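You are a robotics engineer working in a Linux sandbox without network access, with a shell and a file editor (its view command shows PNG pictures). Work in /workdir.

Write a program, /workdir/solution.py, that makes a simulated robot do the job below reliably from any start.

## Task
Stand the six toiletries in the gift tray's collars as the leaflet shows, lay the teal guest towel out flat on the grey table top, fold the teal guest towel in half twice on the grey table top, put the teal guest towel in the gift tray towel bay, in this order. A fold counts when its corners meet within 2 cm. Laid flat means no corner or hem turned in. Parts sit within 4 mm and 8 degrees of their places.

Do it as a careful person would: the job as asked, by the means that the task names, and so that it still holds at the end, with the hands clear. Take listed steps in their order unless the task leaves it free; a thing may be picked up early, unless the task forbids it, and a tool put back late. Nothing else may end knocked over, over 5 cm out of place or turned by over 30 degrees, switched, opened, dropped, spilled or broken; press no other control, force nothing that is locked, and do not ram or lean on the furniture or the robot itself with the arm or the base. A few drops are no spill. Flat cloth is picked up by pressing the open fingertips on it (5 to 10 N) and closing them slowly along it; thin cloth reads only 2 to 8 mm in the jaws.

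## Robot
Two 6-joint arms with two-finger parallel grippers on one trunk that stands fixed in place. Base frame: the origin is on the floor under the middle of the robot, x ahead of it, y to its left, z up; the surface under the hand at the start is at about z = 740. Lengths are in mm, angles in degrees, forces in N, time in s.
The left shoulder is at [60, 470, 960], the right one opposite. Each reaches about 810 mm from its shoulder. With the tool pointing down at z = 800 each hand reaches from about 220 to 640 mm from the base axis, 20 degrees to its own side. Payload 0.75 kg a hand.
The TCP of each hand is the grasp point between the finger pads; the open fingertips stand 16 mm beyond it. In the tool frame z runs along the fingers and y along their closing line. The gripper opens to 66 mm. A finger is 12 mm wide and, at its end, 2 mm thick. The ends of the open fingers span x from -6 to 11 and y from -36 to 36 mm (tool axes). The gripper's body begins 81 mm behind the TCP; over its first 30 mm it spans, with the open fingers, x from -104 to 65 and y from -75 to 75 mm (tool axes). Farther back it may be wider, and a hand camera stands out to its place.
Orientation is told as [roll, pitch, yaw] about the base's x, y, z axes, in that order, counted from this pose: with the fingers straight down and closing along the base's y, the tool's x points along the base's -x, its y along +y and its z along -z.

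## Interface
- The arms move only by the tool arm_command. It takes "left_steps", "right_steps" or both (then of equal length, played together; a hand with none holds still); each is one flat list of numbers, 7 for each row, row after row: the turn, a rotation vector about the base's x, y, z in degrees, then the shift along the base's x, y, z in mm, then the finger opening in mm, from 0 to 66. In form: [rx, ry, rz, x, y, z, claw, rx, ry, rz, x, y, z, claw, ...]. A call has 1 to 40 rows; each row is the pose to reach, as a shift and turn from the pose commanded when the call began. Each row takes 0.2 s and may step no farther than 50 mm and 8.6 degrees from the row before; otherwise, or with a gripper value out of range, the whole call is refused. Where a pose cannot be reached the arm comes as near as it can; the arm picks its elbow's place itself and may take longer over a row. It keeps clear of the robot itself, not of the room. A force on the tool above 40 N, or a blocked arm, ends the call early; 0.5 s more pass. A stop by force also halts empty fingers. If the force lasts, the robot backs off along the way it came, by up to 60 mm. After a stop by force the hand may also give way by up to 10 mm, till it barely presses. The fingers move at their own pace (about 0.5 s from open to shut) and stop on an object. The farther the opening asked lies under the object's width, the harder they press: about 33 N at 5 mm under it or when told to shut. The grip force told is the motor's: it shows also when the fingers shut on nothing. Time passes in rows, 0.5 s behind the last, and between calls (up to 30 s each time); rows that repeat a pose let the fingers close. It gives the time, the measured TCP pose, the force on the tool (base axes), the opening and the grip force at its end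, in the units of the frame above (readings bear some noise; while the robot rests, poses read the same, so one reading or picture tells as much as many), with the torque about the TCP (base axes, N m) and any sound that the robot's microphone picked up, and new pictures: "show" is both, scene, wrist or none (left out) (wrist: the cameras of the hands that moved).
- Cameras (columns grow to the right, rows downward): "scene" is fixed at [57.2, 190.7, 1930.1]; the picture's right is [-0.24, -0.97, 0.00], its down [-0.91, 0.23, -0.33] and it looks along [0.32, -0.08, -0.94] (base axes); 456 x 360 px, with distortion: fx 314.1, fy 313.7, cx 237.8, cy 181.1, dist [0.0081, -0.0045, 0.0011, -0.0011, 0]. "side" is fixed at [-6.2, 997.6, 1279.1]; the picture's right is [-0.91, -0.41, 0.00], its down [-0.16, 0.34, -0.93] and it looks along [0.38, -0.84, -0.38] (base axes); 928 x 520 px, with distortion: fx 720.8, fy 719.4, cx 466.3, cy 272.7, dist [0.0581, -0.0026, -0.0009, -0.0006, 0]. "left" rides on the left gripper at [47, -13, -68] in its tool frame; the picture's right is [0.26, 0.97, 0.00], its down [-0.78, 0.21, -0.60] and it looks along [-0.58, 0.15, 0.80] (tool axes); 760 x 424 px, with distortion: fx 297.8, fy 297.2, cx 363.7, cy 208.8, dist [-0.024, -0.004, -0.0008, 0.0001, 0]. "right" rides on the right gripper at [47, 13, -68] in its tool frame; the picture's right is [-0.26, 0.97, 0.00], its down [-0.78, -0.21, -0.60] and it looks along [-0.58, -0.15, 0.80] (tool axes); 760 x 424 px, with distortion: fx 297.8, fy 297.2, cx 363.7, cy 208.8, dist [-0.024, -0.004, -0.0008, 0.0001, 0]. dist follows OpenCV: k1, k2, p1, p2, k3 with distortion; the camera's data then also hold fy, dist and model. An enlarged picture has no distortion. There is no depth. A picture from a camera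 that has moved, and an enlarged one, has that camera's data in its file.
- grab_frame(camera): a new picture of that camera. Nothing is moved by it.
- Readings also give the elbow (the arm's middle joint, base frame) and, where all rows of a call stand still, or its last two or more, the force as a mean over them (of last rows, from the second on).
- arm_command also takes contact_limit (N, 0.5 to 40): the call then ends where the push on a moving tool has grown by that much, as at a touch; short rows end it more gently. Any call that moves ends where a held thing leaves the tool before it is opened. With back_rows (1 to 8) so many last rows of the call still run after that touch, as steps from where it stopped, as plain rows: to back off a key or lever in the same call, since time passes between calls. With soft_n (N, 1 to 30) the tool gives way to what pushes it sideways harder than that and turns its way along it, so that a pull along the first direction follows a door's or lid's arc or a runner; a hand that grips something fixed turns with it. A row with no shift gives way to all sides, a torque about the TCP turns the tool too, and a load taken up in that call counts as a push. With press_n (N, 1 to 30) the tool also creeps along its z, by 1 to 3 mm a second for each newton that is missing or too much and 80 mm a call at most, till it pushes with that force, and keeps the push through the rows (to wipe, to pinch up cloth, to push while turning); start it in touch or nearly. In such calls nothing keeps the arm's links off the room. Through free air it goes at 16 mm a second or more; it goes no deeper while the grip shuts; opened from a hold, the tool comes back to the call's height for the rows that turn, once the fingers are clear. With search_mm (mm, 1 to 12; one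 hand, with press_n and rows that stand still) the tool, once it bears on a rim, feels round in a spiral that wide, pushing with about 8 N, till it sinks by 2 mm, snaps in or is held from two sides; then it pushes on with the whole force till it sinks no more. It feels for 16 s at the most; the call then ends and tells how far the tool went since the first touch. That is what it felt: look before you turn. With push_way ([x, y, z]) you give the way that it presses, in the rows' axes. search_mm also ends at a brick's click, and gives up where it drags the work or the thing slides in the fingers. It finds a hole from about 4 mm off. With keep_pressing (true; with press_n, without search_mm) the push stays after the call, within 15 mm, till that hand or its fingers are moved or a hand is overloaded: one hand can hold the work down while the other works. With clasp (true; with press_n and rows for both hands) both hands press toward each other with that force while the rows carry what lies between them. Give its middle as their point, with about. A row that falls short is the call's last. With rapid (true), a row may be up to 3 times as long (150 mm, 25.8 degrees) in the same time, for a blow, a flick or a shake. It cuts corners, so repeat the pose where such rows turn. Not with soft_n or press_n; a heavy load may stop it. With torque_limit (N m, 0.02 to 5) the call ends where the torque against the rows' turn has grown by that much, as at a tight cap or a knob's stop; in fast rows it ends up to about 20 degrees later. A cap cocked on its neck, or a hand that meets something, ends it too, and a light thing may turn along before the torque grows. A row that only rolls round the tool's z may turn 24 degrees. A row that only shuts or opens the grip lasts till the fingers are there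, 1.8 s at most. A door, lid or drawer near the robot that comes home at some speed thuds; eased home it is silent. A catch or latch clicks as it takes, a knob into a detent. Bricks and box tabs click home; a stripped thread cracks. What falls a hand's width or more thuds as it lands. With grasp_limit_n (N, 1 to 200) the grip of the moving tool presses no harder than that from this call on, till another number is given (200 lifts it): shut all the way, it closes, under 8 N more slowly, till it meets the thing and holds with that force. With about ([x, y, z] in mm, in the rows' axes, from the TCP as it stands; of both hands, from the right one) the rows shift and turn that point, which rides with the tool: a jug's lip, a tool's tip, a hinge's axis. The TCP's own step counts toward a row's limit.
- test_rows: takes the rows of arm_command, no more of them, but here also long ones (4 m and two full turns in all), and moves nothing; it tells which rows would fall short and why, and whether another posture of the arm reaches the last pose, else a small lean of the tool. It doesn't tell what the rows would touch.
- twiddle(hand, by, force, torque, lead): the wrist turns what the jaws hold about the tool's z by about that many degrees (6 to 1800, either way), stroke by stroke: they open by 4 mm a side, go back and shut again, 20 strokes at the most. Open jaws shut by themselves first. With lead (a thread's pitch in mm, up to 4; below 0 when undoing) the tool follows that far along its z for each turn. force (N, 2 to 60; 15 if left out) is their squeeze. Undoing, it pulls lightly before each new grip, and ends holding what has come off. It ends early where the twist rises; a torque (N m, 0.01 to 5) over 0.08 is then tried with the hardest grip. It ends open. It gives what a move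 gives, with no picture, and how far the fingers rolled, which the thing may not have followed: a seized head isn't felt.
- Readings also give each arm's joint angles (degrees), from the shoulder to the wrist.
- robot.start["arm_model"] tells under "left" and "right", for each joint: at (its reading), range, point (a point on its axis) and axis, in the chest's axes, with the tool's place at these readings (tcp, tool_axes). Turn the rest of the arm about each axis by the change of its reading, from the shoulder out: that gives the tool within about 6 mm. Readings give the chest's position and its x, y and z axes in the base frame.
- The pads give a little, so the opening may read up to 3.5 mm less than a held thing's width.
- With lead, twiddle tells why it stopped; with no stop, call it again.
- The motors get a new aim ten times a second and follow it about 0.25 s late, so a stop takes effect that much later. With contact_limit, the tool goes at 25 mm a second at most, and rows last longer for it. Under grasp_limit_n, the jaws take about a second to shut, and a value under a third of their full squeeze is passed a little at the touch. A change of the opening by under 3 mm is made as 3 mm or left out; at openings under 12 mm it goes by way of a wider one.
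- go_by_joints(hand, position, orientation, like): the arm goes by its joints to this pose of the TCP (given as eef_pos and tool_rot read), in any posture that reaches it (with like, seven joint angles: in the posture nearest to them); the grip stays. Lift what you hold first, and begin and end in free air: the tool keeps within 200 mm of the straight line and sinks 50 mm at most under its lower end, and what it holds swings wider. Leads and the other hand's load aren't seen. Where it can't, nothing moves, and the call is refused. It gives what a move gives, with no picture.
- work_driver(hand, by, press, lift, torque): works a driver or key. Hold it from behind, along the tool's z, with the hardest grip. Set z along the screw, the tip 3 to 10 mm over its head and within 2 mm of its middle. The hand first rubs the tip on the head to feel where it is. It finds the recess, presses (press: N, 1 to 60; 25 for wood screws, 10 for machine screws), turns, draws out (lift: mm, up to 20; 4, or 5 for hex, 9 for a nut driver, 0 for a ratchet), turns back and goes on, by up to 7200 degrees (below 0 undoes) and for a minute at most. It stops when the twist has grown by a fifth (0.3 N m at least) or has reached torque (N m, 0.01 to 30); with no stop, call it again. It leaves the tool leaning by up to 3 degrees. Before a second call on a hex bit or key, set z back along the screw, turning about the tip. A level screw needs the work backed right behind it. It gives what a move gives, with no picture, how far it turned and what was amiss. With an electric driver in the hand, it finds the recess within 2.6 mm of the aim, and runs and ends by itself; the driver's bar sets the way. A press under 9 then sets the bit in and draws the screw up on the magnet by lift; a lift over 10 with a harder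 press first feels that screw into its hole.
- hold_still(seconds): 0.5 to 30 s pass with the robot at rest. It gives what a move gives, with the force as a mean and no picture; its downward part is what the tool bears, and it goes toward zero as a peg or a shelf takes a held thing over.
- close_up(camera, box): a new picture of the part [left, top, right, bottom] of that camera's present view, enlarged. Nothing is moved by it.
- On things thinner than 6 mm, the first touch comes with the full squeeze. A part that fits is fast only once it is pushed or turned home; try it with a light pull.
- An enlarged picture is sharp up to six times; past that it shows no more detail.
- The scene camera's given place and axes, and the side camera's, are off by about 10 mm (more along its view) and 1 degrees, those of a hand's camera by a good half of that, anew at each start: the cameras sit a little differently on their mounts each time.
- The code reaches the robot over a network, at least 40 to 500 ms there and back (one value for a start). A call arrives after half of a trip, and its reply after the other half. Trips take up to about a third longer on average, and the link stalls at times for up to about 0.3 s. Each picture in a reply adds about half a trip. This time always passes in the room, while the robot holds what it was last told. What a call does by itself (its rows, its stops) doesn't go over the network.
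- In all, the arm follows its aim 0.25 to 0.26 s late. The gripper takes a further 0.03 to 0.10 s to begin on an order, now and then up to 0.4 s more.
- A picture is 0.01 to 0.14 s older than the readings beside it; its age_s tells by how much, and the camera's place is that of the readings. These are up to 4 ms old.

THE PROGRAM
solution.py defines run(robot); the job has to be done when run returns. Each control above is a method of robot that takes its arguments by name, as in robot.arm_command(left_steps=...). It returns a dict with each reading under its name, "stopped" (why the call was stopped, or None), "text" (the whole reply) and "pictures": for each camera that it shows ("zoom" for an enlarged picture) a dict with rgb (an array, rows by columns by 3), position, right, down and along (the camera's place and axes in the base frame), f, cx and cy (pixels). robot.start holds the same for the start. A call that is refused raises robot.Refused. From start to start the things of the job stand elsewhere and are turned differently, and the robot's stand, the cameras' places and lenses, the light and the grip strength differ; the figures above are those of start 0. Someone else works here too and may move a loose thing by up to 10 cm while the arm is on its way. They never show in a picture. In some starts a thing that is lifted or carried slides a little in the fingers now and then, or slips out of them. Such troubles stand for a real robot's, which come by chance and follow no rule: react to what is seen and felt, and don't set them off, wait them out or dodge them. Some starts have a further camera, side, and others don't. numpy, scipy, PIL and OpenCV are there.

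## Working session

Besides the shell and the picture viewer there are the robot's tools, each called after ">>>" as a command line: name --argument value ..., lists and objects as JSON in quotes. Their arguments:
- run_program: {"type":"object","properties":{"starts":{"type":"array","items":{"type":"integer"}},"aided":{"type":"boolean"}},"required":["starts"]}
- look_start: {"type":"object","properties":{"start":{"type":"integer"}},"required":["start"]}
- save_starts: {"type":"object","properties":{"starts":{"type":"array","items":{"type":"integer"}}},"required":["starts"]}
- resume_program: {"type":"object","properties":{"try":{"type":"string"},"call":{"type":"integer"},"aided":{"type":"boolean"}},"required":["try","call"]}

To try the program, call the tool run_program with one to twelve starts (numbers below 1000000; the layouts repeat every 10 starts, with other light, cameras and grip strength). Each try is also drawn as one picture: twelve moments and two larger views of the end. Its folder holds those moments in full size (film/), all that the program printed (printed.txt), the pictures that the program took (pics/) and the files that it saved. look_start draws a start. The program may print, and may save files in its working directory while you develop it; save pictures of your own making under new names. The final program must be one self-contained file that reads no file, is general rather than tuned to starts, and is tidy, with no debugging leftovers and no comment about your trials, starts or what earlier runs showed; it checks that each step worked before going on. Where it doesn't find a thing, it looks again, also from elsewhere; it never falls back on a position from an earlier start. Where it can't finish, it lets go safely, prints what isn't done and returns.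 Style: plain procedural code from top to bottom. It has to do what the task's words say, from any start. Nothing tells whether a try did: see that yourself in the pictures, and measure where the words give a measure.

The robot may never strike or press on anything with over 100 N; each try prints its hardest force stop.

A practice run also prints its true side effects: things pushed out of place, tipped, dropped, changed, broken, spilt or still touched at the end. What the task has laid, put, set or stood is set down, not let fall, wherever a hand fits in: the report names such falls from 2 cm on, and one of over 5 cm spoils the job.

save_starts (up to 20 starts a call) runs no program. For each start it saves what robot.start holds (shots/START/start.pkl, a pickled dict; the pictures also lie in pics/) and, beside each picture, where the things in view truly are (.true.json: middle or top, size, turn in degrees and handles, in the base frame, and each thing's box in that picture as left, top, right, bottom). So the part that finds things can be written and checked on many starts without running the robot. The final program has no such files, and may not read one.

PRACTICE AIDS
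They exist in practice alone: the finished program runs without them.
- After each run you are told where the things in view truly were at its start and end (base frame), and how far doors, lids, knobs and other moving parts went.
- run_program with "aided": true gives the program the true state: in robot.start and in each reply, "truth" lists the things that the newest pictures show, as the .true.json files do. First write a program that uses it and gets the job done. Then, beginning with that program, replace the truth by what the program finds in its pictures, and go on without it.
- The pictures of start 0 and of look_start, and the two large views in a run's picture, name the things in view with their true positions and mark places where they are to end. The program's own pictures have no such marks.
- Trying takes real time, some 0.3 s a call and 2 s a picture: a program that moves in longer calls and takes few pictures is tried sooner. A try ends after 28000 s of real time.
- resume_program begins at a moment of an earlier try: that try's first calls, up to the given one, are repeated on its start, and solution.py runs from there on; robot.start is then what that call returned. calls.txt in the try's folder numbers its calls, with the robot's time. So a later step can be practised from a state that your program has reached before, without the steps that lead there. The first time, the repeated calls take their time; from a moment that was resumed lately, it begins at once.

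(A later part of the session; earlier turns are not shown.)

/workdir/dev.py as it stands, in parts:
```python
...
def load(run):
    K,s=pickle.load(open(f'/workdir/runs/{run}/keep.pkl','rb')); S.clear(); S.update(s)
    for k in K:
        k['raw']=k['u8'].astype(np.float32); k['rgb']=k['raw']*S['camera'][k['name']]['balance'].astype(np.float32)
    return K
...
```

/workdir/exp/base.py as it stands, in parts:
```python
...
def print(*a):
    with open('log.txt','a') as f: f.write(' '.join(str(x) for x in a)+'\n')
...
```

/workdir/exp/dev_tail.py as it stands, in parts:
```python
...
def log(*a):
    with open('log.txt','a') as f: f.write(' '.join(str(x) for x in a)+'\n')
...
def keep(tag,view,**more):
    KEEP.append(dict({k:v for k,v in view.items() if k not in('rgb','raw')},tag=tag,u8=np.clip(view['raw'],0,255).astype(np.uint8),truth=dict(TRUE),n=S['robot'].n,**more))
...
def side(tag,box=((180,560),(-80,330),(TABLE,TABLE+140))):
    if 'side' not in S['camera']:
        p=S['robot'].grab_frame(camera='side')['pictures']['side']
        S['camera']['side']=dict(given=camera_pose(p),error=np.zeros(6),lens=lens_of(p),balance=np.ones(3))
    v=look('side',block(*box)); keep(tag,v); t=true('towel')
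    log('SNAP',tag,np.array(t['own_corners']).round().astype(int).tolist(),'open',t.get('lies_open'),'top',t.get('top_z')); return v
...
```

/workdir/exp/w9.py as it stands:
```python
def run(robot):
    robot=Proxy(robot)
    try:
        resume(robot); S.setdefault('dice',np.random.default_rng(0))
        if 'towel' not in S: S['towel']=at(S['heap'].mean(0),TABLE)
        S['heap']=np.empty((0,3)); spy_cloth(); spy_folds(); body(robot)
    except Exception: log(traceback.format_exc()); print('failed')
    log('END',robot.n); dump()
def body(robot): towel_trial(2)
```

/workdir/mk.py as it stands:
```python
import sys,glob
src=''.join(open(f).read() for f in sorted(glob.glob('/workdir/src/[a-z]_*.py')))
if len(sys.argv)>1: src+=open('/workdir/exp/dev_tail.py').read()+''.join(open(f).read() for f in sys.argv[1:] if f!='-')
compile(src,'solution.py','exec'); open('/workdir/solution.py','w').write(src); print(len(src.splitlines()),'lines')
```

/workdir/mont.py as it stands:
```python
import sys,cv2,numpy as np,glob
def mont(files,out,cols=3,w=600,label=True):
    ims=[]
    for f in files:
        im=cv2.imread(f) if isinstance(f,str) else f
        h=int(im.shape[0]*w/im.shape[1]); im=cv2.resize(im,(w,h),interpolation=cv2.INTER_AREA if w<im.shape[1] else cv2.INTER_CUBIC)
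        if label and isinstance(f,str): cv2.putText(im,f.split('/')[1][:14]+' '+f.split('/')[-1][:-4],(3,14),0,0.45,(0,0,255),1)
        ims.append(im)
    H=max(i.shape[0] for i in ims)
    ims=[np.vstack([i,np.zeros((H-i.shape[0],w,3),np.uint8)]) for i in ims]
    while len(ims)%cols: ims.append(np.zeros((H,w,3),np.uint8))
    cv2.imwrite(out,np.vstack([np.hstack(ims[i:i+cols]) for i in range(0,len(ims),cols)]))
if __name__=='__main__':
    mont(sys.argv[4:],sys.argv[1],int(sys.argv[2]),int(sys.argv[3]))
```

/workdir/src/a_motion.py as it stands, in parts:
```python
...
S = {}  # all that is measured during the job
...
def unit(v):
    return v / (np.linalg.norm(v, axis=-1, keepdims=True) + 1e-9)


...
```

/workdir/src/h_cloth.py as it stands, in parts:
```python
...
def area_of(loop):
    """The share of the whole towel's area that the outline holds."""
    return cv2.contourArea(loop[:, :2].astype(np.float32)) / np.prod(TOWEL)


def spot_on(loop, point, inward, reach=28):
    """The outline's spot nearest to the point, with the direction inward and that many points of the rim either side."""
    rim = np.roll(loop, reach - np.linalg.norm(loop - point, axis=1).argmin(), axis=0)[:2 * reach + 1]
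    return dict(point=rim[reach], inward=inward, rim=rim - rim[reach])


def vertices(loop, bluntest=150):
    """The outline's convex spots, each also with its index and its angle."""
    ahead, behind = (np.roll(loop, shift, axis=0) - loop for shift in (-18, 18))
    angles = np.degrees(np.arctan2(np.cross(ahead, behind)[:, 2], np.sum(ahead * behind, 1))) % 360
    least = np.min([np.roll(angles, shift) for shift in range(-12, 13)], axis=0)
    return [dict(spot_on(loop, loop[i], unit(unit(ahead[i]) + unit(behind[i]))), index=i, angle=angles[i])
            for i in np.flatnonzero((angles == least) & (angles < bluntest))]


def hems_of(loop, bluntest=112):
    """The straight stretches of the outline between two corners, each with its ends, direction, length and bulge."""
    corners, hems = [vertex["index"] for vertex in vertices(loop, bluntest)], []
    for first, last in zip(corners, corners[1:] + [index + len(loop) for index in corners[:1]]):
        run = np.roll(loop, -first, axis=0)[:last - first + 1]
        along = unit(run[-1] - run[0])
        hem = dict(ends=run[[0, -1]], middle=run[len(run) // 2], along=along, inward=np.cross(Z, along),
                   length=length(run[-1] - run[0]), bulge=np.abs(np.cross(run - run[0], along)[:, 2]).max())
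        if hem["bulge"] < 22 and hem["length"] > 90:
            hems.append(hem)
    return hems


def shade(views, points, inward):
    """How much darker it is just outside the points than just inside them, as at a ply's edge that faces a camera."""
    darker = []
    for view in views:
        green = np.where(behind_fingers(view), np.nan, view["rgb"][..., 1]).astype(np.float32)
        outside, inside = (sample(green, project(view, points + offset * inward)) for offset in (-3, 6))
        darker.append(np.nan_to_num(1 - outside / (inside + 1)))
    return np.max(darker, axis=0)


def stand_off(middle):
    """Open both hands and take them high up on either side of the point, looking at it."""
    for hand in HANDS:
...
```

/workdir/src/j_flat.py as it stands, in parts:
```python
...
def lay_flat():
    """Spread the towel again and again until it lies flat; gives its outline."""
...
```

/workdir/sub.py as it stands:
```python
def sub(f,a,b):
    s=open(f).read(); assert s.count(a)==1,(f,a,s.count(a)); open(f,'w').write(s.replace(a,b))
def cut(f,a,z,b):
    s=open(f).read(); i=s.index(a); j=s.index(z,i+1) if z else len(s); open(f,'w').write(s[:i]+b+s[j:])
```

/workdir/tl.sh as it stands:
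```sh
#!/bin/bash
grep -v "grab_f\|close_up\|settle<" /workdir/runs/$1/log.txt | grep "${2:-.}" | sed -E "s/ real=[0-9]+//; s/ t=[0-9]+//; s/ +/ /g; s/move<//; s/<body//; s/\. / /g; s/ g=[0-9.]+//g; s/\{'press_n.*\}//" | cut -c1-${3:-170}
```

View /workdir/v/a.png

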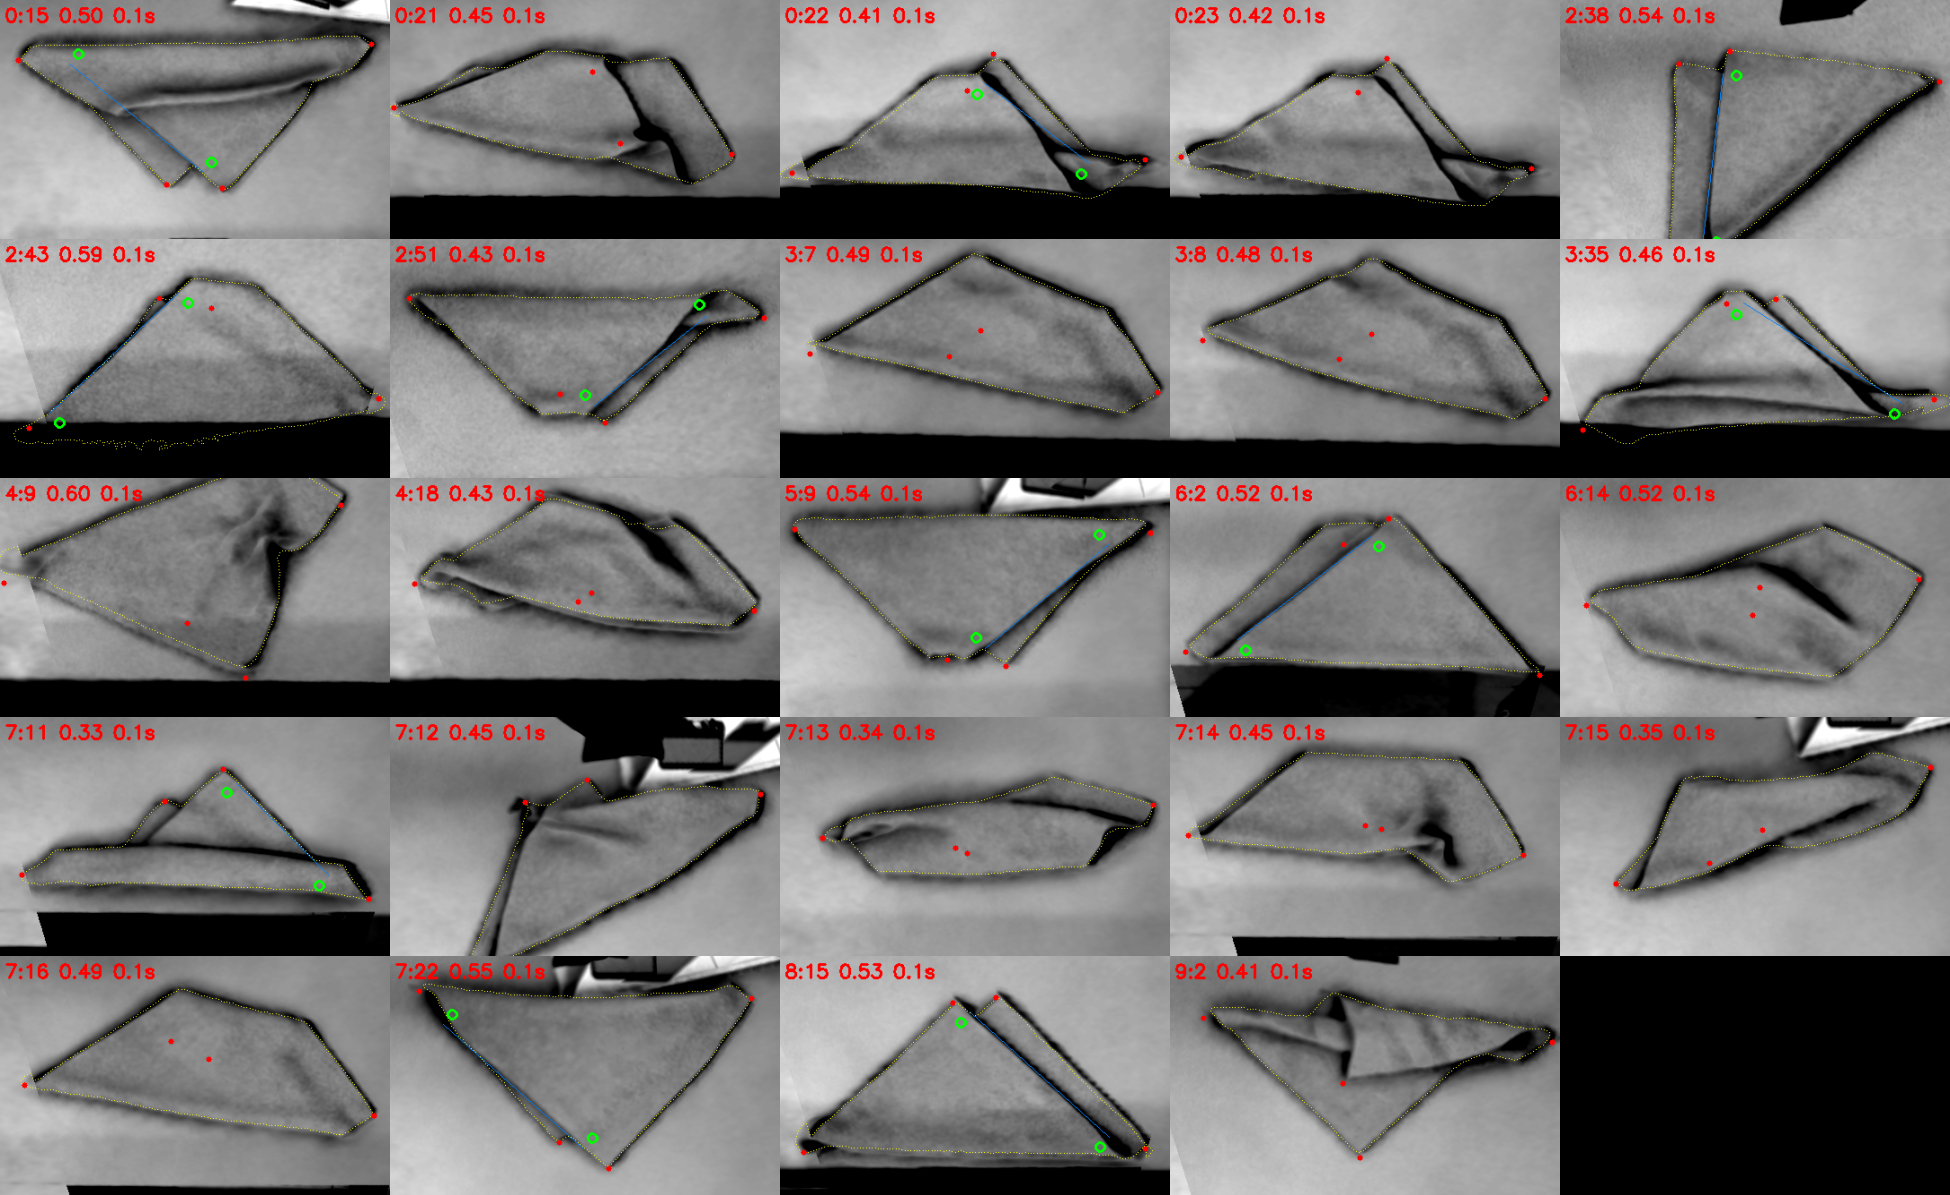

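```bash
cd /workdir; for i in 0 1 2 3 4 5 6 7 8 9; do echo -n "$i:"; grep -m1 MARK runs/048_start$i/log.txt; done | tr '\n' ' '; cat > exp/w12.py <<'E'
def body(robot):
    log('===== flatten'); loop=lay_flat()
E
python3 mk.py exp/e7.py exp/w9.py exp/w12.py
```

```text
0:MARK  345 1:MARK  328 2:MARK  540 3:MARK  322 4:MARK  312 5:MARK  317 6:MARK  353 7:MARK  386 8:MARK  284 9:MARK  336 2265 lines
```

>>> resume_program --try "048_start8" --call 284 --aided true

```text
start 8: the program ran to its end; ended at 699 s after 144 calls; force stops 0; side effects: none; picture: runs/050_start8/film.png
truly, at the start (base frame, mm): small shower gel bottle middle [365.0, 186.0, 783.0], turned 171.0 degrees; small bath foam bottle middle [486.0, 189.0, 783.0], turned 138.0 degrees; rose soap carton middle [456.0, 260.0, 775.0], turned -11.0 degrees; body butter jar middle [483.0, 16.0, 760.0], turned 115.0 degrees; lip balm stick middle [462.0, 317.0, 773.0], turned 52.0 degrees; bath oil vial middle [294.0, 125.0, 772.0], turned 94.0 degrees; teal guest towel middle [362.0, -147.0, 764.0], its own corners [[359.0, -67.0, 743.0], [306.0, -154.0, 743.0], [308.0, -286.0, 743.0], [415.0, -75.0, 753.0]], 23% lying open; grey table top top [528.0, -150.0, 740.0], turned 90.0 degrees; gift tray towel bay top [328.0, -460.0, 746.0], turned 90.0 degrees; gift tray middle [363.0, -460.0, 755.0], turned -90.0 degrees; gift set leaflet middle [708.0, -93.0, 873.0], turned -81.0 degrees
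truly, at the end (base frame, mm): small shower gel bottle middle [469.0, -348.0, 789.0], turned -173.0 degrees; small bath foam bottle middle [469.0, -387.0, 789.0], turned 170.0 degrees; rose soap carton middle [469.0, -441.0, 781.0], turned -90.0 degrees; body butter jar middle [470.0, -500.0, 766.0], turned 161.0 degrees; lip balm stick middle [469.0, -544.0, 779.0], turned 7.0 degrees; bath oil vial middle [471.0, -576.0, 778.0], turned 109.0 degrees; teal guest towel middle [373.0, 129.0, 743.0], its own corners [[523.0, 305.0, 743.0], [230.0, 307.0, 744.0], [219.0, -39.0, 743.0], [511.0, -53.0, 743.0]], 99% lying open; grey table top top [528.0, -150.0, 740.0], turned 90.0 degrees; gift tray towel bay top [332.0, -461.0, 746.0], turned 90.0 degrees
```

```bash
cd /workdir; R=$(ls runs | tail -1); echo $R; ./tl.sh $R . 200 | grep -v "sight\|MARK" | sed -E 's/F=\[[^]]*\]//g; s/together<//; s/<pinch_0.*<lay_flat//; s/<lay_flat//' | head -150
```

```text
050_start8
resumed /workdir/runs/048_start8/state_284.pkl
===== flatten
#285 stand_off<survey_towel<survey_ l n=1 [ 316.1 167.8 1145.6]  o=66.0 r n=1 [ 318.8 -410.3 1153.6]  o=66.0 
#286 travel<stand_off r n=1 [ 312.3 -410.2 1131.8]  o=66.0 
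#287 travel<stand_off l n=1 [ 314.7 170.1 1131.1]  o=66.0 
SHOW [[359, -67, 743], [306, -154, 743], [308, -286, 743], [415, -75, 753]] open 0.23 top 812.0 hems []
 hold [('r', [329.0, -266.0], 60, 0)]
#290 travel<park l n=15 [ 292 490.3 1041.5]  o=66.0 
#291 travel<pinch r n=9 [ 319.7 -281.5 812.9]  o=66.0 
#293 pinch<pinch_0 r n=4 [ 328.4 -268.4 763.4]  o=40.0 
#294 pinch<pinch_0 r n=3 [ 326.8 -269.7 745.4]  o=40.0 
#295 press<pinch<pinch_0<pinch_ r n=5 [ 327.1 -269.6 744.1]  o=40.0  
#297 press<pinch<pinch_0<pinch_ r n=10 [ 327.1 -267.5 744.4]  o=6.2  stopped in row 8 (right hand): the held thing left the tool; the commanded pose is now the measured one 
#298 set_claws<pinch<pinch_0<pinch_ r n=2 [ 327.1 -267.7 744.6]  o=4.4 
 bites [45] [4.4]
#299 travel<hang l n=16 [333.9 448 952.7]  o=66.0 
#300 sweep<hang r n=40 [ 342.4 127.5 1197.6]  o=4.2 
#301 sweep<hang r n=1 [ 342.3 127.6 1197.5]  o=4.2 
 hang right 440.0 true 391 from corners [400 290 29 232.] 4.2
#303 sweep<lay_tail r n=17 [ 340.3 -122 1032.7]  o=4.2 
 hold [('l', [382.0, 67.0], -100, 0)]
#306 travel<pinch l n=10 [380.5 89 808 ]  o=66.0 
#308 pinch<pinch_0 l n=4 [385.9 63.4 761.3]  o=40.0 
#309 pinch<pinch_0 l n=3 [384 63.9 747.7]  o=40.0 
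#310 press<pinch<pinch_0<pinch_ l n=5 [384.8 62.5 743.9]  o=40.0  
#312 press<pinch<pinch_0<pinch_ l n=10 [385.7 60.6 743.8]  o=6.2  
#313 set_claws<pinch<pinch_0<pinch_ l n=2 [385.7 60.6 743.8]  o=6.2 
 bites [39] [6.2]
#314 sweep<lift_abreast l n=22 [ 341.8 327 1092 ]  o=5.3 r n=22 [ 349.8 -64.8 1096.3]  o=4.2 
 lifted (np.float64(393.0), 360) True [[26.0, 271.0, 411.0, 329.0], [418.0, 329.0, 26.0, 259.0]]
#316 sweep<spread_out l n=16 [ 228.6 331.2 1007.7]  o=5.3 r n=16 [ 227.3 -74.8 1013.4]  o=4.2 
#317 sweep<spread_out l n=16 [509.5 335.4 749.1]  o=5.3 r n=16 [505.9 -76.5 749.6]  o=4.2 
#318 release<release_ l n=4 [510.2 336.7 749.5]  o=41.6 r n=4 [507.1 -78 749 ]  o=41.6 
#319 release<release_ l n=5 [509.2 336.6 817.9]  o=41.8 r n=5 [508.2 -76.9 813.5]  o=41.8 
#320 stand_off<survey_towel<survey_ l n=2 [512.2 335 881.3]  o=65.8 r n=2 [510.5 -76.3 880.9]  o=65.8 
#321 travel<stand_off l n=8 [ 327.1 418.3 1138.7]  o=65.8 
#322 travel<stand_off r n=8 [ 330 -153.7 1139.5]  o=65.8 
SHOW [[514, 361, 751], [289, 179, 745], [500, -102, 756], [302, 84, 746]] open 0.56 top 757.0 hems [(266, 5), (452, 5), (282, 3)]
 hold [('l', [331.0, 157.0], 36, 0), ('r', [481.0, -48.0], 36, 15)]
#325 travel<pinch l n=21 [316.8 151.7 809.6]  o=65.8 
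#326 travel<pinch r n=10 [461.4 -65.1 811.1]  o=65.8 
#329 pinch<pinch_0 l n=4 [324.3 158.6 763.6]  o=39.7 r n=4 [492.5 -59.3 761.6]  o=39.7 
#330 pinch<pinch_0 l n=3 [324.9 158.2 745.7]  o=39.7 r n=3 [495.3 -60.2 750.4]  o=39.7 
#331 press<pinch<pinch_0<pinch_ l n=5 [324.9 158.5 744.2]  o=39.7 r n=5 [496.2 -59.5 749.4]  o=39.6  
#334 press<pinch<pinch_0<pinch_ l n=10 [328.1 153.3 744.5]  o=6.5 r n=10 [495.4 -53.4 749.7]  o=6.2  stopped in row 8 (right hand): the held thing left the tool; the comma
#335 set_claws<pinch<pinch_0<pinch_ l n=2 [328.6 152.8 744.9]  o=4.3 r n=2 [494.8 -52 750.1]  o=4.2 
 bites [40, 49] [4.3, 4.2]
#336 sweep<lift_abreast l n=22 [ 347.4 251.6 1097.7]  o=4.0 r n=22 [ 352.1 7.7 1100.5]  o=4.1 
 lifted (251.7670551988009, 360) True [[255.0, 28.0, 264.0, 371.0], [394.0, 262.0, 40.0, 256.0]]
#338 sweep<spread_out l n=19 [ 519.6 260.5 1001.2]  o=4.1 r n=19 [ 514.6 -0.6 1005.8]  o=4.1 
#339 sweep<spread_out l n=14 [265.3 262 766.8]  o=4.1 r n=14 [263.2 -1.4 759.1]  o=4.1 
#340 release<release_ l n=4 [264.6 267 767.7]  o=41.6 r n=4 [262.5 -9.8 755.3]  o=42.0 
#341 release<release_ l n=5 [263 265.9 837.2]  o=41.6 r n=5 [264.2 -6.3 825.5]  o=42.0 
#342 stand_off<survey_towel<survey_ l n=2 [263.6 265.7 880.1]  o=65.6 r n=2 [265 -5.9 880.1]  o=66.0 
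#343 travel<stand_off l n=15 [ 329.2 419.5 1127.9]  o=65.6 
#344 travel<stand_off r n=16 [ 331 -158.4 1135.5]  o=66.0 
SHOW [[522, 307, 746], [225, 295, 745], [235, -52, 748], [503, -49, 743]] open 0.96 top 769.0 hems [(258, 15), (354, 9), (288, 9), (345, 5)]
 hold [('l', [504.0, 283.0], -3, 0), ('r', [488.0, -28.0], -3, 30)]
#347 travel<pinch l n=15 [481.4 283.5 811.4]  o=65.6 
#348 travel<pinch r n=16 [469.2 -33.5 806.7]  o=66.0 
#351 pinch<pinch_0 l n=4 [504 287.3 761.7]  o=39.6 r n=4 [497.8 -29.5 762.7]  o=40.0 
#353 pinch<pinch_0 l n=3 [508 284.7 747.2]  o=39.6 r n=3 [497.9 -30.7 749.1]  o=39.8 
#354 press<pinch<pinch_0<pinch_ l n=5 [512 282.7 744.7]  o=39.5 r n=5 [499.1 -30.5 748.8]  o=40.0  
#357 press<pinch<pinch_0<pinch_ l n=10 [513.5 274.5 745.1]  o=4.3 r n=10 [501.5 -25 748.5]  o=3.4  
#358 set_claws<pinch<pinch_0<pinch_ l n=2 [513.6 274.4 745.1]  o=4.3 r n=2 [501.5 -25 748.5]  o=3.4 
 bites [34, 26] [4.3, 3.4]
#359 sweep<lift_abreast l n=23 [ 346.1 276.7 1091.2]  o=4.2 r n=23 [ 343.5 -16.7 1078.3]  o=3.1 
 lifted (287.64595854003096, 360) True [[14.0, 245.0, 402.0, 302.0], [298.0, 403.0, 240.0, 23.0]]
#361 sweep<spread_out l n=14 [ 227.7 279.1 1008.2]  o=4.2 r n=14 [ 227.6 -18.9 1010 ]  o=3.1 
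#362 sweep<spread_out l n=16 [506.8 276.4 749.1]  o=4.2 r n=16 [504.4 -22 752.8]  o=3.0 
#363 release<release_ l n=4 [510.7 286.1 749.1]  o=41.6 r n=4 [510.4 -28.9 754.3]  o=41.6 
#364 release<release_ l n=5 [511 286.4 816.3]  o=41.6 r n=5 [511.5 -28.9 816.2]  o=41.9 
#365 stand_off<survey_towel<survey_ l n=2 [513.1 284.8 879.7]  o=65.6 r n=2 [512.7 -28.5 880.6]  o=65.9 
#366 travel<stand_off l n=15 [ 327 417.6 1142.2]  o=65.6 
#367 travel<stand_off r n=15 [ 332.9 -155.3 1141 ]  o=65.9 
SHOW [[528, 306, 743], [233, 309, 745], [231, -48, 744], [520, -45, 744]] open 1.0 top 749.0 hems [(278, 2), (351, 3), (285, 5), (352, 7)]
 hold [('l', [258.0, 281.0], 0, 0), ('r', [258.0, -27.0], 0, 0)]
#370 travel<pinch l n=15 [239.7 285.6 815.3]  o=65.6 
#371 travel<pinch r n=15 [239.8 -31.8 818.5]  o=65.9 
#374 pinch<pinch_0 l n=4 [252.2 281.5 763.1]  o=39.6 r n=4 [255.4 -29.1 762.3]  o=39.8 
#375 pinch<pinch_0 l n=3 [252.6 283.3 746.2]  o=39.6 r n=3 [256.7 -26.1 746.5]  o=39.8 
#376 press<pinch<pinch_0<pinch_ l n=5 [253 283.7 743.4]  o=39.6 r n=5 [257.9 -23.7 745.1]  o=39.8  
#379 press<pinch<pinch_0<pinch_ l n=10 [253.7 283 743.8]  o=4.0 r n=10 [260.7 -18.7 744.9]  o=0.0  
#380 set_claws<pinch<pinch_0<pinch_ l n=2 [253.8 283 743.9]  o=4.0 r n=2 [260.7 -18.7 745 ]  o=0.0 
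#381 release<release_ l n=4 [252.1 285.3 744.2]  o=42.2 r n=4 [260.6 -20.4 745.6]  o=41.6 
#382 release<release_ l n=5 [250.2 286.5 812.2]  o=42.1 r n=5 [257.7 -26.6 801.6]  o=42.2 
 bites None [42.1, 42.2]
#383 stand_off<survey_towel<survey_ l n=2 [250.1 286.7 878.4]  o=66.0 r n=2 [258.7 -24.1 880.8]  o=66.0 
#384 travel<stand_off l n=15 [ 322.9 416.9 1128.6]  o=66.0 
#385 travel<stand_off r n=15 [ 323.6 -158.8 1135.4]  o=66.0 
SHOW [[527, 307, 743], [231, 306, 744], [235, -48, 743], [521, -45, 744]] open 1.0 top 749.0 hems [(273, 3), (351, 6), (287, 6), (349, 8)]
 hold [('l', [256.0, 280.0], 0, 0), ('r', [260.0, -26.0], 0, 0)]
#388 travel<pinch l n=15 [238.2 284.7 816.6]  o=66.0 
#389 travel<pinch r n=15 [243.1 -31.4 808.1]  o=66.0 
#392 pinch<pinch_0 l n=4 [248.9 279.8 763.7]  o=40.0 r n=4 [257.9 -26.3 763 ]  o=40.0 
#393 pinch<pinch_0 l n=3 [248 282.9 745.2]  o=40.0 r n=3 [259.4 -28.2 746.1]  o=40.0 
#394 press<pinch<pinch_0<pinch_ l n=5 [248.4 283 743.1]  o=39.8 r n=5 [260 -26.8 744.9]  o=39.8  
#397 press<pinch<pinch_0<pinch_ l n=10 [250.8 280.2 743.4]  o=5.2 r n=10 [261 -22.4 745.5]  o=6.2  stopped in row 8 (right hand): the held thing left the tool; the command
#398 set_claws<pinch<pinch_0<pinch_ l n=2 [250.4 280.6 743.7]  o=4.0 r n=2 [260.7 -22.4 746.4]  o=0.0 
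#399 release<release_ l n=4 [250.8 280.7 746.3]  o=42.1 r n=4 [260.6 -24.2 746.8]  o=41.6 
#400 release<release_ l n=5 [250 281.5 815.2]  o=42.1 r n=5 [261.4 -22.5 813.5]  o=41.6 
 bites None [42.1, 41.6]
#401 stand_off<survey_towel<survey_ l n=2 [250.6 280.4 879.2]  o=66.0 r n=2 [261.6 -21.3 881.1]  o=65.6 
#402 travel<stand_off l n=15 [ 323.8 417.8 1129.3]  o=66.0 
#403 travel<stand_off r n=15 [ 321.9 -156.8 1135.3]  o=65.6 
SHOW [[524, 309, 743], [231, 306, 744], [230, -35, 743], [522, -45, 744]] open 1.0 top 748.0 hems [(281, 9), (353, 4), (284, 6), (338, 5)]
 hold [('l', [256.0, 281.0], 0, 0), ('r', [257.0, -14.0], 0, 0)]
#406 travel<pinch l n=15 [238.2 285.6 817 ]  o=66.0 
#407 travel<pinch r n=15 [242.9 -20 810.1]  o=65.6 
#410 pinch<pinch_0 l n=4 [249.1 281 763.3]  o=40.0 r n=4 [255 -17 762.]  o=39.6 
#412 pinch<pinch_0 l n=3 [252 280.3 746 ]  o=40.0 r n=3 [257.5 -13.1 746.3]  o=39.6 
#413 press<pinch<pinch_0<pinch_ l n=5 [252.4 280.2 743.7]  o=39.8 r n=5 [258.4 -10.8 744.9]  o=39.7  
#416 press<pinch<pinch_0<pinch_ l n=10 [256.3 275.6 743.9]  o=4.9 r n=10 [259.5 -3.2 745.7]  o=6.4  stopped in row 8 (right hand): the held thing left the tool; the com
#417 set_claws<pinch<pinch_0<pinch_ l n=2 [256.4 275.4 744.1]  o=4.3 r n=2 [260.1 -2.2 746.1]  o=4.1 
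 bites [41, 40] [4.3, 4.1]
#418 sweep<lift_abreast l n=22 [ 348.3 260.4 1093.3]  o=4.3 r n=22 [ 349.7 3.6 1096.9]  o=4.0 
 lifted (265.63734237547766, 360) True [[248.0, 24.0, 256.0, 389.0], [391.0, 274.0, 31.0, 251.0]]
#420 sweep<spread_out l n=19 [ 518.6 267.2 1002.8]  o=4.3 r n=19 [514.1 -9.3 997.7]  o=4.0 
#421 sweep<spread_out l n=15 [262.4 269.1 765.5]  o=4.3 r n=15 [263.8 -10.1 766.9]  o=3.7 
#422 release<release_ l n=4 [261.8 272.6 766.2]  o=42.2 r n=4 [264.1 -15.3 766.3]  o=42.5 
#423 release<release_ l n=5 [262.6 272.6 835.2]  o=42.2 r n=5 [265 -14.5 835.4]  o=42.5 
#424 stand_off<survey_towel<survey_ l n=2 [263.8 272.3 879.6]  o=66.0 r n=2 [265.9 -13 879.1]  o=66.0 
#425 travel<stand_off l n=15 [ 329.5 419.1 1127.7]  o=66.0 
#426 travel<stand_off r n=15 [ 330.2 -157.1 1133.5]  o=66.0 
SHOW [[523, 305, 743], [230, 307, 744], [219, -39, 743], [511, -53, 743]] open 0.99 top 751.0 hems [(282, 5), (354, 9), (283, 3), (344, 4)]
END 428
```

```bash
cd /workdir; cat > t41.py <<'E'
from sub import *
f='src/h_cloth.py'
cut(f,'def spot_on','def shade','''def spot_on(loop, point, inward, reach=28):
    """The outline's spot nearest to the point, with the direction inward and that many points of the rim either side."""
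    rim = np.roll(loop, reach - np.linalg.norm(loop - point, axis=1).argmin(), axis=0)[:2 * reach + 1]
    return dict(point=rim[reach], inward=inward, rim=rim - rim[reach])


def moved(spot, shift, inward):
    """A spot beside this one that is known by the same rim."""
    return dict(point=spot["point"] + shift, inward=inward, rim=spot["rim"] - shift)


def sharpened(vertex):
    """The vertex as the crossing of the two straight hems beside it, if it is a square corner."""
    arms = vertex["rim"][20::-1], vertex["rim"][36:]
    (a, b), (along_a, along_b) = (arm.mean(0) for arm in arms), (unit(arm[-7:].mean(0) - arm[:7].mean(0)) for arm in arms)
    sine = np.cross(along_b, along_a)[2]
    shift = a + along_a * np.cross(along_b, b - a)[2] / max(sine, 0.1)
    if sine < 0.93 or length(shift) > 11:
        return dict(vertex, square=False)
    steps = np.arange(0.0, 57, 2)[:, None]
    return dict(vertex, square=True, point=vertex["point"] + shift, rim=np.r_[along_a * steps[:0:-1], along_b * steps])


def vertices(loop, bluntest=150):
    """The outline's convex spots, each also with its index and its angle."""
    ahead, behind = (np.roll(loop, shift, axis=0) - loop for shift in (-18, 18))
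    angles = np.degrees(np.arctan2(np.cross(ahead, behind)[:, 2], np.sum(ahead * behind, 1))) % 360
    least = np.min([np.roll(angles, shift) for shift in range(-12, 13)], axis=0)
    return [sharpened(dict(spot_on(loop, loop[i], unit(unit(ahead[i]) + unit(behind[i]))), index=i, angle=angles[i]))
            for i in np.flatnonzero((angles == least) & (angles < bluntest))]


def hems_of(loop):
    """The straight stretches of the outline between two vertices, each with its ends, direction, length and bulge."""
    corners, hems = vertices(loop), []
    for first, last in zip(corners, corners[1:] + corners[:1]):
        run = np.roll(loop, -first["index"], axis=0)[:(last["index"] - first["index"]) % len(loop) + 1]
        span = last["point"] - first["point"]
        hem = dict(ends=(first, last), middle=run[len(run) // 2], along=unit(span), inward=np.cross(Z, unit(span)),
                   length=length(span), bulge=np.abs(np.cross(run - first["point"], unit(span))[:, 2]).max())
        if hem["bulge"] < 22 and hem["length"] > 90:
            hems.append(hem)
    return hems


def oblong(loop):
    """The near, right, far and left hem, if the outline has four straight ones with square corners; else None."""
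    hems = hems_of(loop)
    if len(hems) != 4 or not all(end["square"] for hem in hems for end in hem["ends"]):
        return None
    first = int(np.argmax([hem["inward"][0] for hem in hems]))
    return hems[first:] + hems[:first]


''')
E
python3 t41.py; cat > t43.py <<'E'
exec(open('dev.py').read())
for run in [f'048_start{i}' for i in range(10)]+['050_start8']:
    K,s=pickle.load(open(f'runs/{run}/keep.pkl','rb')); S.update(s); M=[k for k in K if 'map' in k]
    for j,k in enumerate(M):
        C=k['C']; d=np.linalg.norm(C[:,None,:2]-C[:,:2],axis=2); a=area_of(k['loop'])
        if a>0.93:
            H=oblong(k['loop']); sides=[round(d[i,(i+1)%4]) for i in range(4)]
            if H:
                P=np.array([h['ends'][0]['point'] for h in H]); e=[(p-C[np.linalg.norm(C-p,axis=1).argmin()])[:2].round().astype(int).tolist() for p in P]
                print(run[-1],j,round(a,2),sides,C[:,2].max(),[(round(h['length']),round(h['bulge'])) for h in H],e)
            else: print(run[-1],j,round(a,2),sides,C[:,2].max(),'no',[(round(v['angle']),v['square']) for v in vertices(k['loop'])])
E
python3 t43.py
```

```text
0 16 0.97 [288, 333, 294, 296] 747.0 [(288, 10), (334, 12), (295, 10), (333, 13)] [[-3, -2], [-10, -1], [29, -7], [-4, -2]]
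0 17 0.97 [285, 351, 291, 294] 749.0 [(283, 6), (317, 10), (292, 9), (355, 5)] [[-7, -6], [-2, -4], [21, -5], [-3, -1]]
0 18 0.98 [291, 351, 288, 288] 747.0 [(287, 10), (306, 6), (293, 16), (351, 4)] [[-5, -5], [-2, 0], [16, -11], [-5, -3]]
0 20 0.98 [292, 351, 288, 288] 747.0 [(290, 9), (307, 6), (293, 15), (353, 5)] [[-3, -5], [-4, -3], [15, -10], [-2, -3]]
1 10 1.01 [288, 352, 295, 358] 750.0 [(290, 4), (354, 4), (293, 4), (353, 5)] [[-6, 2], [-4, 1], [-8, -1], [-4, -2]]
1 11 0.94 [228, 344, 285, 275] 750.0 no [(113, True), (95, True), (96, True), (100, True)]
2 12 1.02 [295, 346, 298, 360] 745.0 [(344, 6), (300, 5), (358, 5), (299, 3)] [[-3, 1], [0, 4], [3, 6], [1, 4]]
2 26 1.01 [294, 356, 289, 345] 748.0 [(287, 4), (349, 4), (295, 4), (358, 12)] [[1, 2], [1, 4], [5, 4], [3, 5]]
2 27 0.99 [288, 356, 288, 311] 745.0 [(354, 12), (291, 4), (327, 7), (300, 9)] [[-2, 1], [0, 3], [3, 2], [11, 19]]
2 28 0.98 [286, 344, 294, 328] 744.0 [(340, 5), (297, 4), (331, 3), (297, 13)] [[1, 0], [2, 4], [5, 4], [12, 6]]
2 29 1.02 [293, 353, 296, 356] 745.0 [(352, 4), (299, 6), (358, 6), (296, 4)] [[-1, 1], [1, 2], [4, 1], [2, 4]]
2 55 1.0 [241, 345, 296, 349] 747.0 no [(96, True), (100, True), (95, True), (121, False)]
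3 17 0.99 [291, 352, 247, 342] 744.0 [(352, 9), (296, 3), (350, 12), (266, 6)] [[12, -3], [6, -3], [10, -10], [31, -2]]
3 18 1.02 [292, 347, 297, 355] 745.0 [(351, 6), (298, 2), (356, 5), (297, 6)] [[12, 2], [0, -2], [6, -10], [13, -9]]
3 27 1.02 [293, 345, 290, 353] 751.0 [(345, 7), (303, 5), (359, 7), (292, 3)] [[10, -1], [-1, 0], [8, -12], [12, -6]]
3 36 0.96 [240, 298, 296, 329] 745.0 no [(135, False), (135, False), (93, True), (97, True), (99, True)]
3 40 1.02 [293, 356, 290, 347] 744.0 [(357, 7), (296, 7), (345, 7), (293, 5)] [[12, -3], [3, -3], [6, -9], [15, -12]]
3 53 1.03 [295, 356, 292, 349] 747.0 [(348, 4), (297, 3), (360, 5), (298, 7)] [[11, -2], [1, -1], [6, -10], [14, -6]]
5 16 1.02 [295, 357, 290, 354] 747.0 [(356, 7), (289, 3), (356, 6), (297, 3)] [[3, -1], [6, 0], [6, 1], [4, 2]]
5 24 1.01 [293, 355, 288, 352] 747.0 [(360, 5), (293, 7), (364, 7), (298, 6)] [[0, 3], [2, -2], [7, -5], [5, 7]]
6 11 1.0 [288, 308, 294, 348] 745.0 [(297, 18), (324, 5), (295, 3), (348, 3)] [[7, 1], [-14, -10], [2, -7], [7, -6]]
6 12 0.97 [277, 288, 295, 356] 750.0 [(293, 20), (295, 8), (296, 6), (358, 6)] [[4, -1], [-4, -19], [4, -7], [6, -6]]
6 18 0.98 [292, 309, 286, 349] 746.0 [(296, 14), (323, 11), (282, 5), (354, 4)] [[4, 0], [-10, -6], [4, -5], [9, -8]]
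6 21 0.93 [258, 311, 287, 320] 753.0 no [(98, True), (144, False), (129, False), (100, True), (90, True)]
6 22 1.0 [292, 355, 296, 344] 743.0 [(336, 9), (290, 6), (358, 8), (296, 7)] [[7, -10], [5, -2], [2, -8], [7, -6]]
6 23 1.0 [292, 355, 296, 344] 743.0 [(342, 9), (291, 3), (356, 8), (295, 4)] [[7, -6], [4, -3], [2, -7], [6, -6]]
6 24 1.0 [292, 355, 296, 344] 743.0 [(340, 8), (291, 5), (355, 7), (295, 5)] [[9, -6], [4, -2], [2, -7], [8, -7]]
6 25 0.99 [292, 355, 296, 344] 743.0 [(341, 9), (288, 5), (354, 7), (296, 5)] [[7, -6], [5, -2], [1, -6], [7, -8]]
8 9 0.98 [289, 348, 296, 357] 745.0 [(358, 8), (289, 5), (349, 3), (284, 7)] [[8, -4], [7, -5], [0, -6], [3, -5]]
8 29 1.0 [290, 355, 294, 348] 745.0 [(354, 2), (291, 7), (356, 5), (285, 3)] [[5, 1], [5, -6], [3, -4], [0, -3]]
9 23 1.02 [290, 350, 297, 357] 744.0 [(290, 5), (358, 5), (296, 2), (357, 3)] [[-1, 0], [2, 0], [2, -2], [6, -3]]
8 2 0.95 [297, 347, 268, 357] 748.0 [(346, 4), (259, 15), (357, 9), (288, 8)] [[7, -2], [9, -1], [0, -4], [-2, -4]]
8 3 0.99 [295, 357, 289, 351] 745.0 [(355, 8), (280, 2), (353, 4), (287, 4)] [[9, -4], [11, -3], [2, -4], [1, -2]]
8 4 0.99 [296, 354, 286, 352] 744.0 [(348, 7), (278, 3), (353, 4), (290, 6)] [[9, -8], [8, -2], [0, -4], [3, -2]]
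8 5 0.99 [293, 341, 292, 354] 744.0 [(340, 6), (284, 7), (358, 4), (284, 4)] [[9, -4], [10, -3], [2, -6], [0, -2]]
8 6 0.98 [293, 346, 292, 358] 744.0 [(342, 7), (289, 4), (357, 8), (284, 3)] [[8, -5], [6, -1], [2, -4], [-1, -4]]
```

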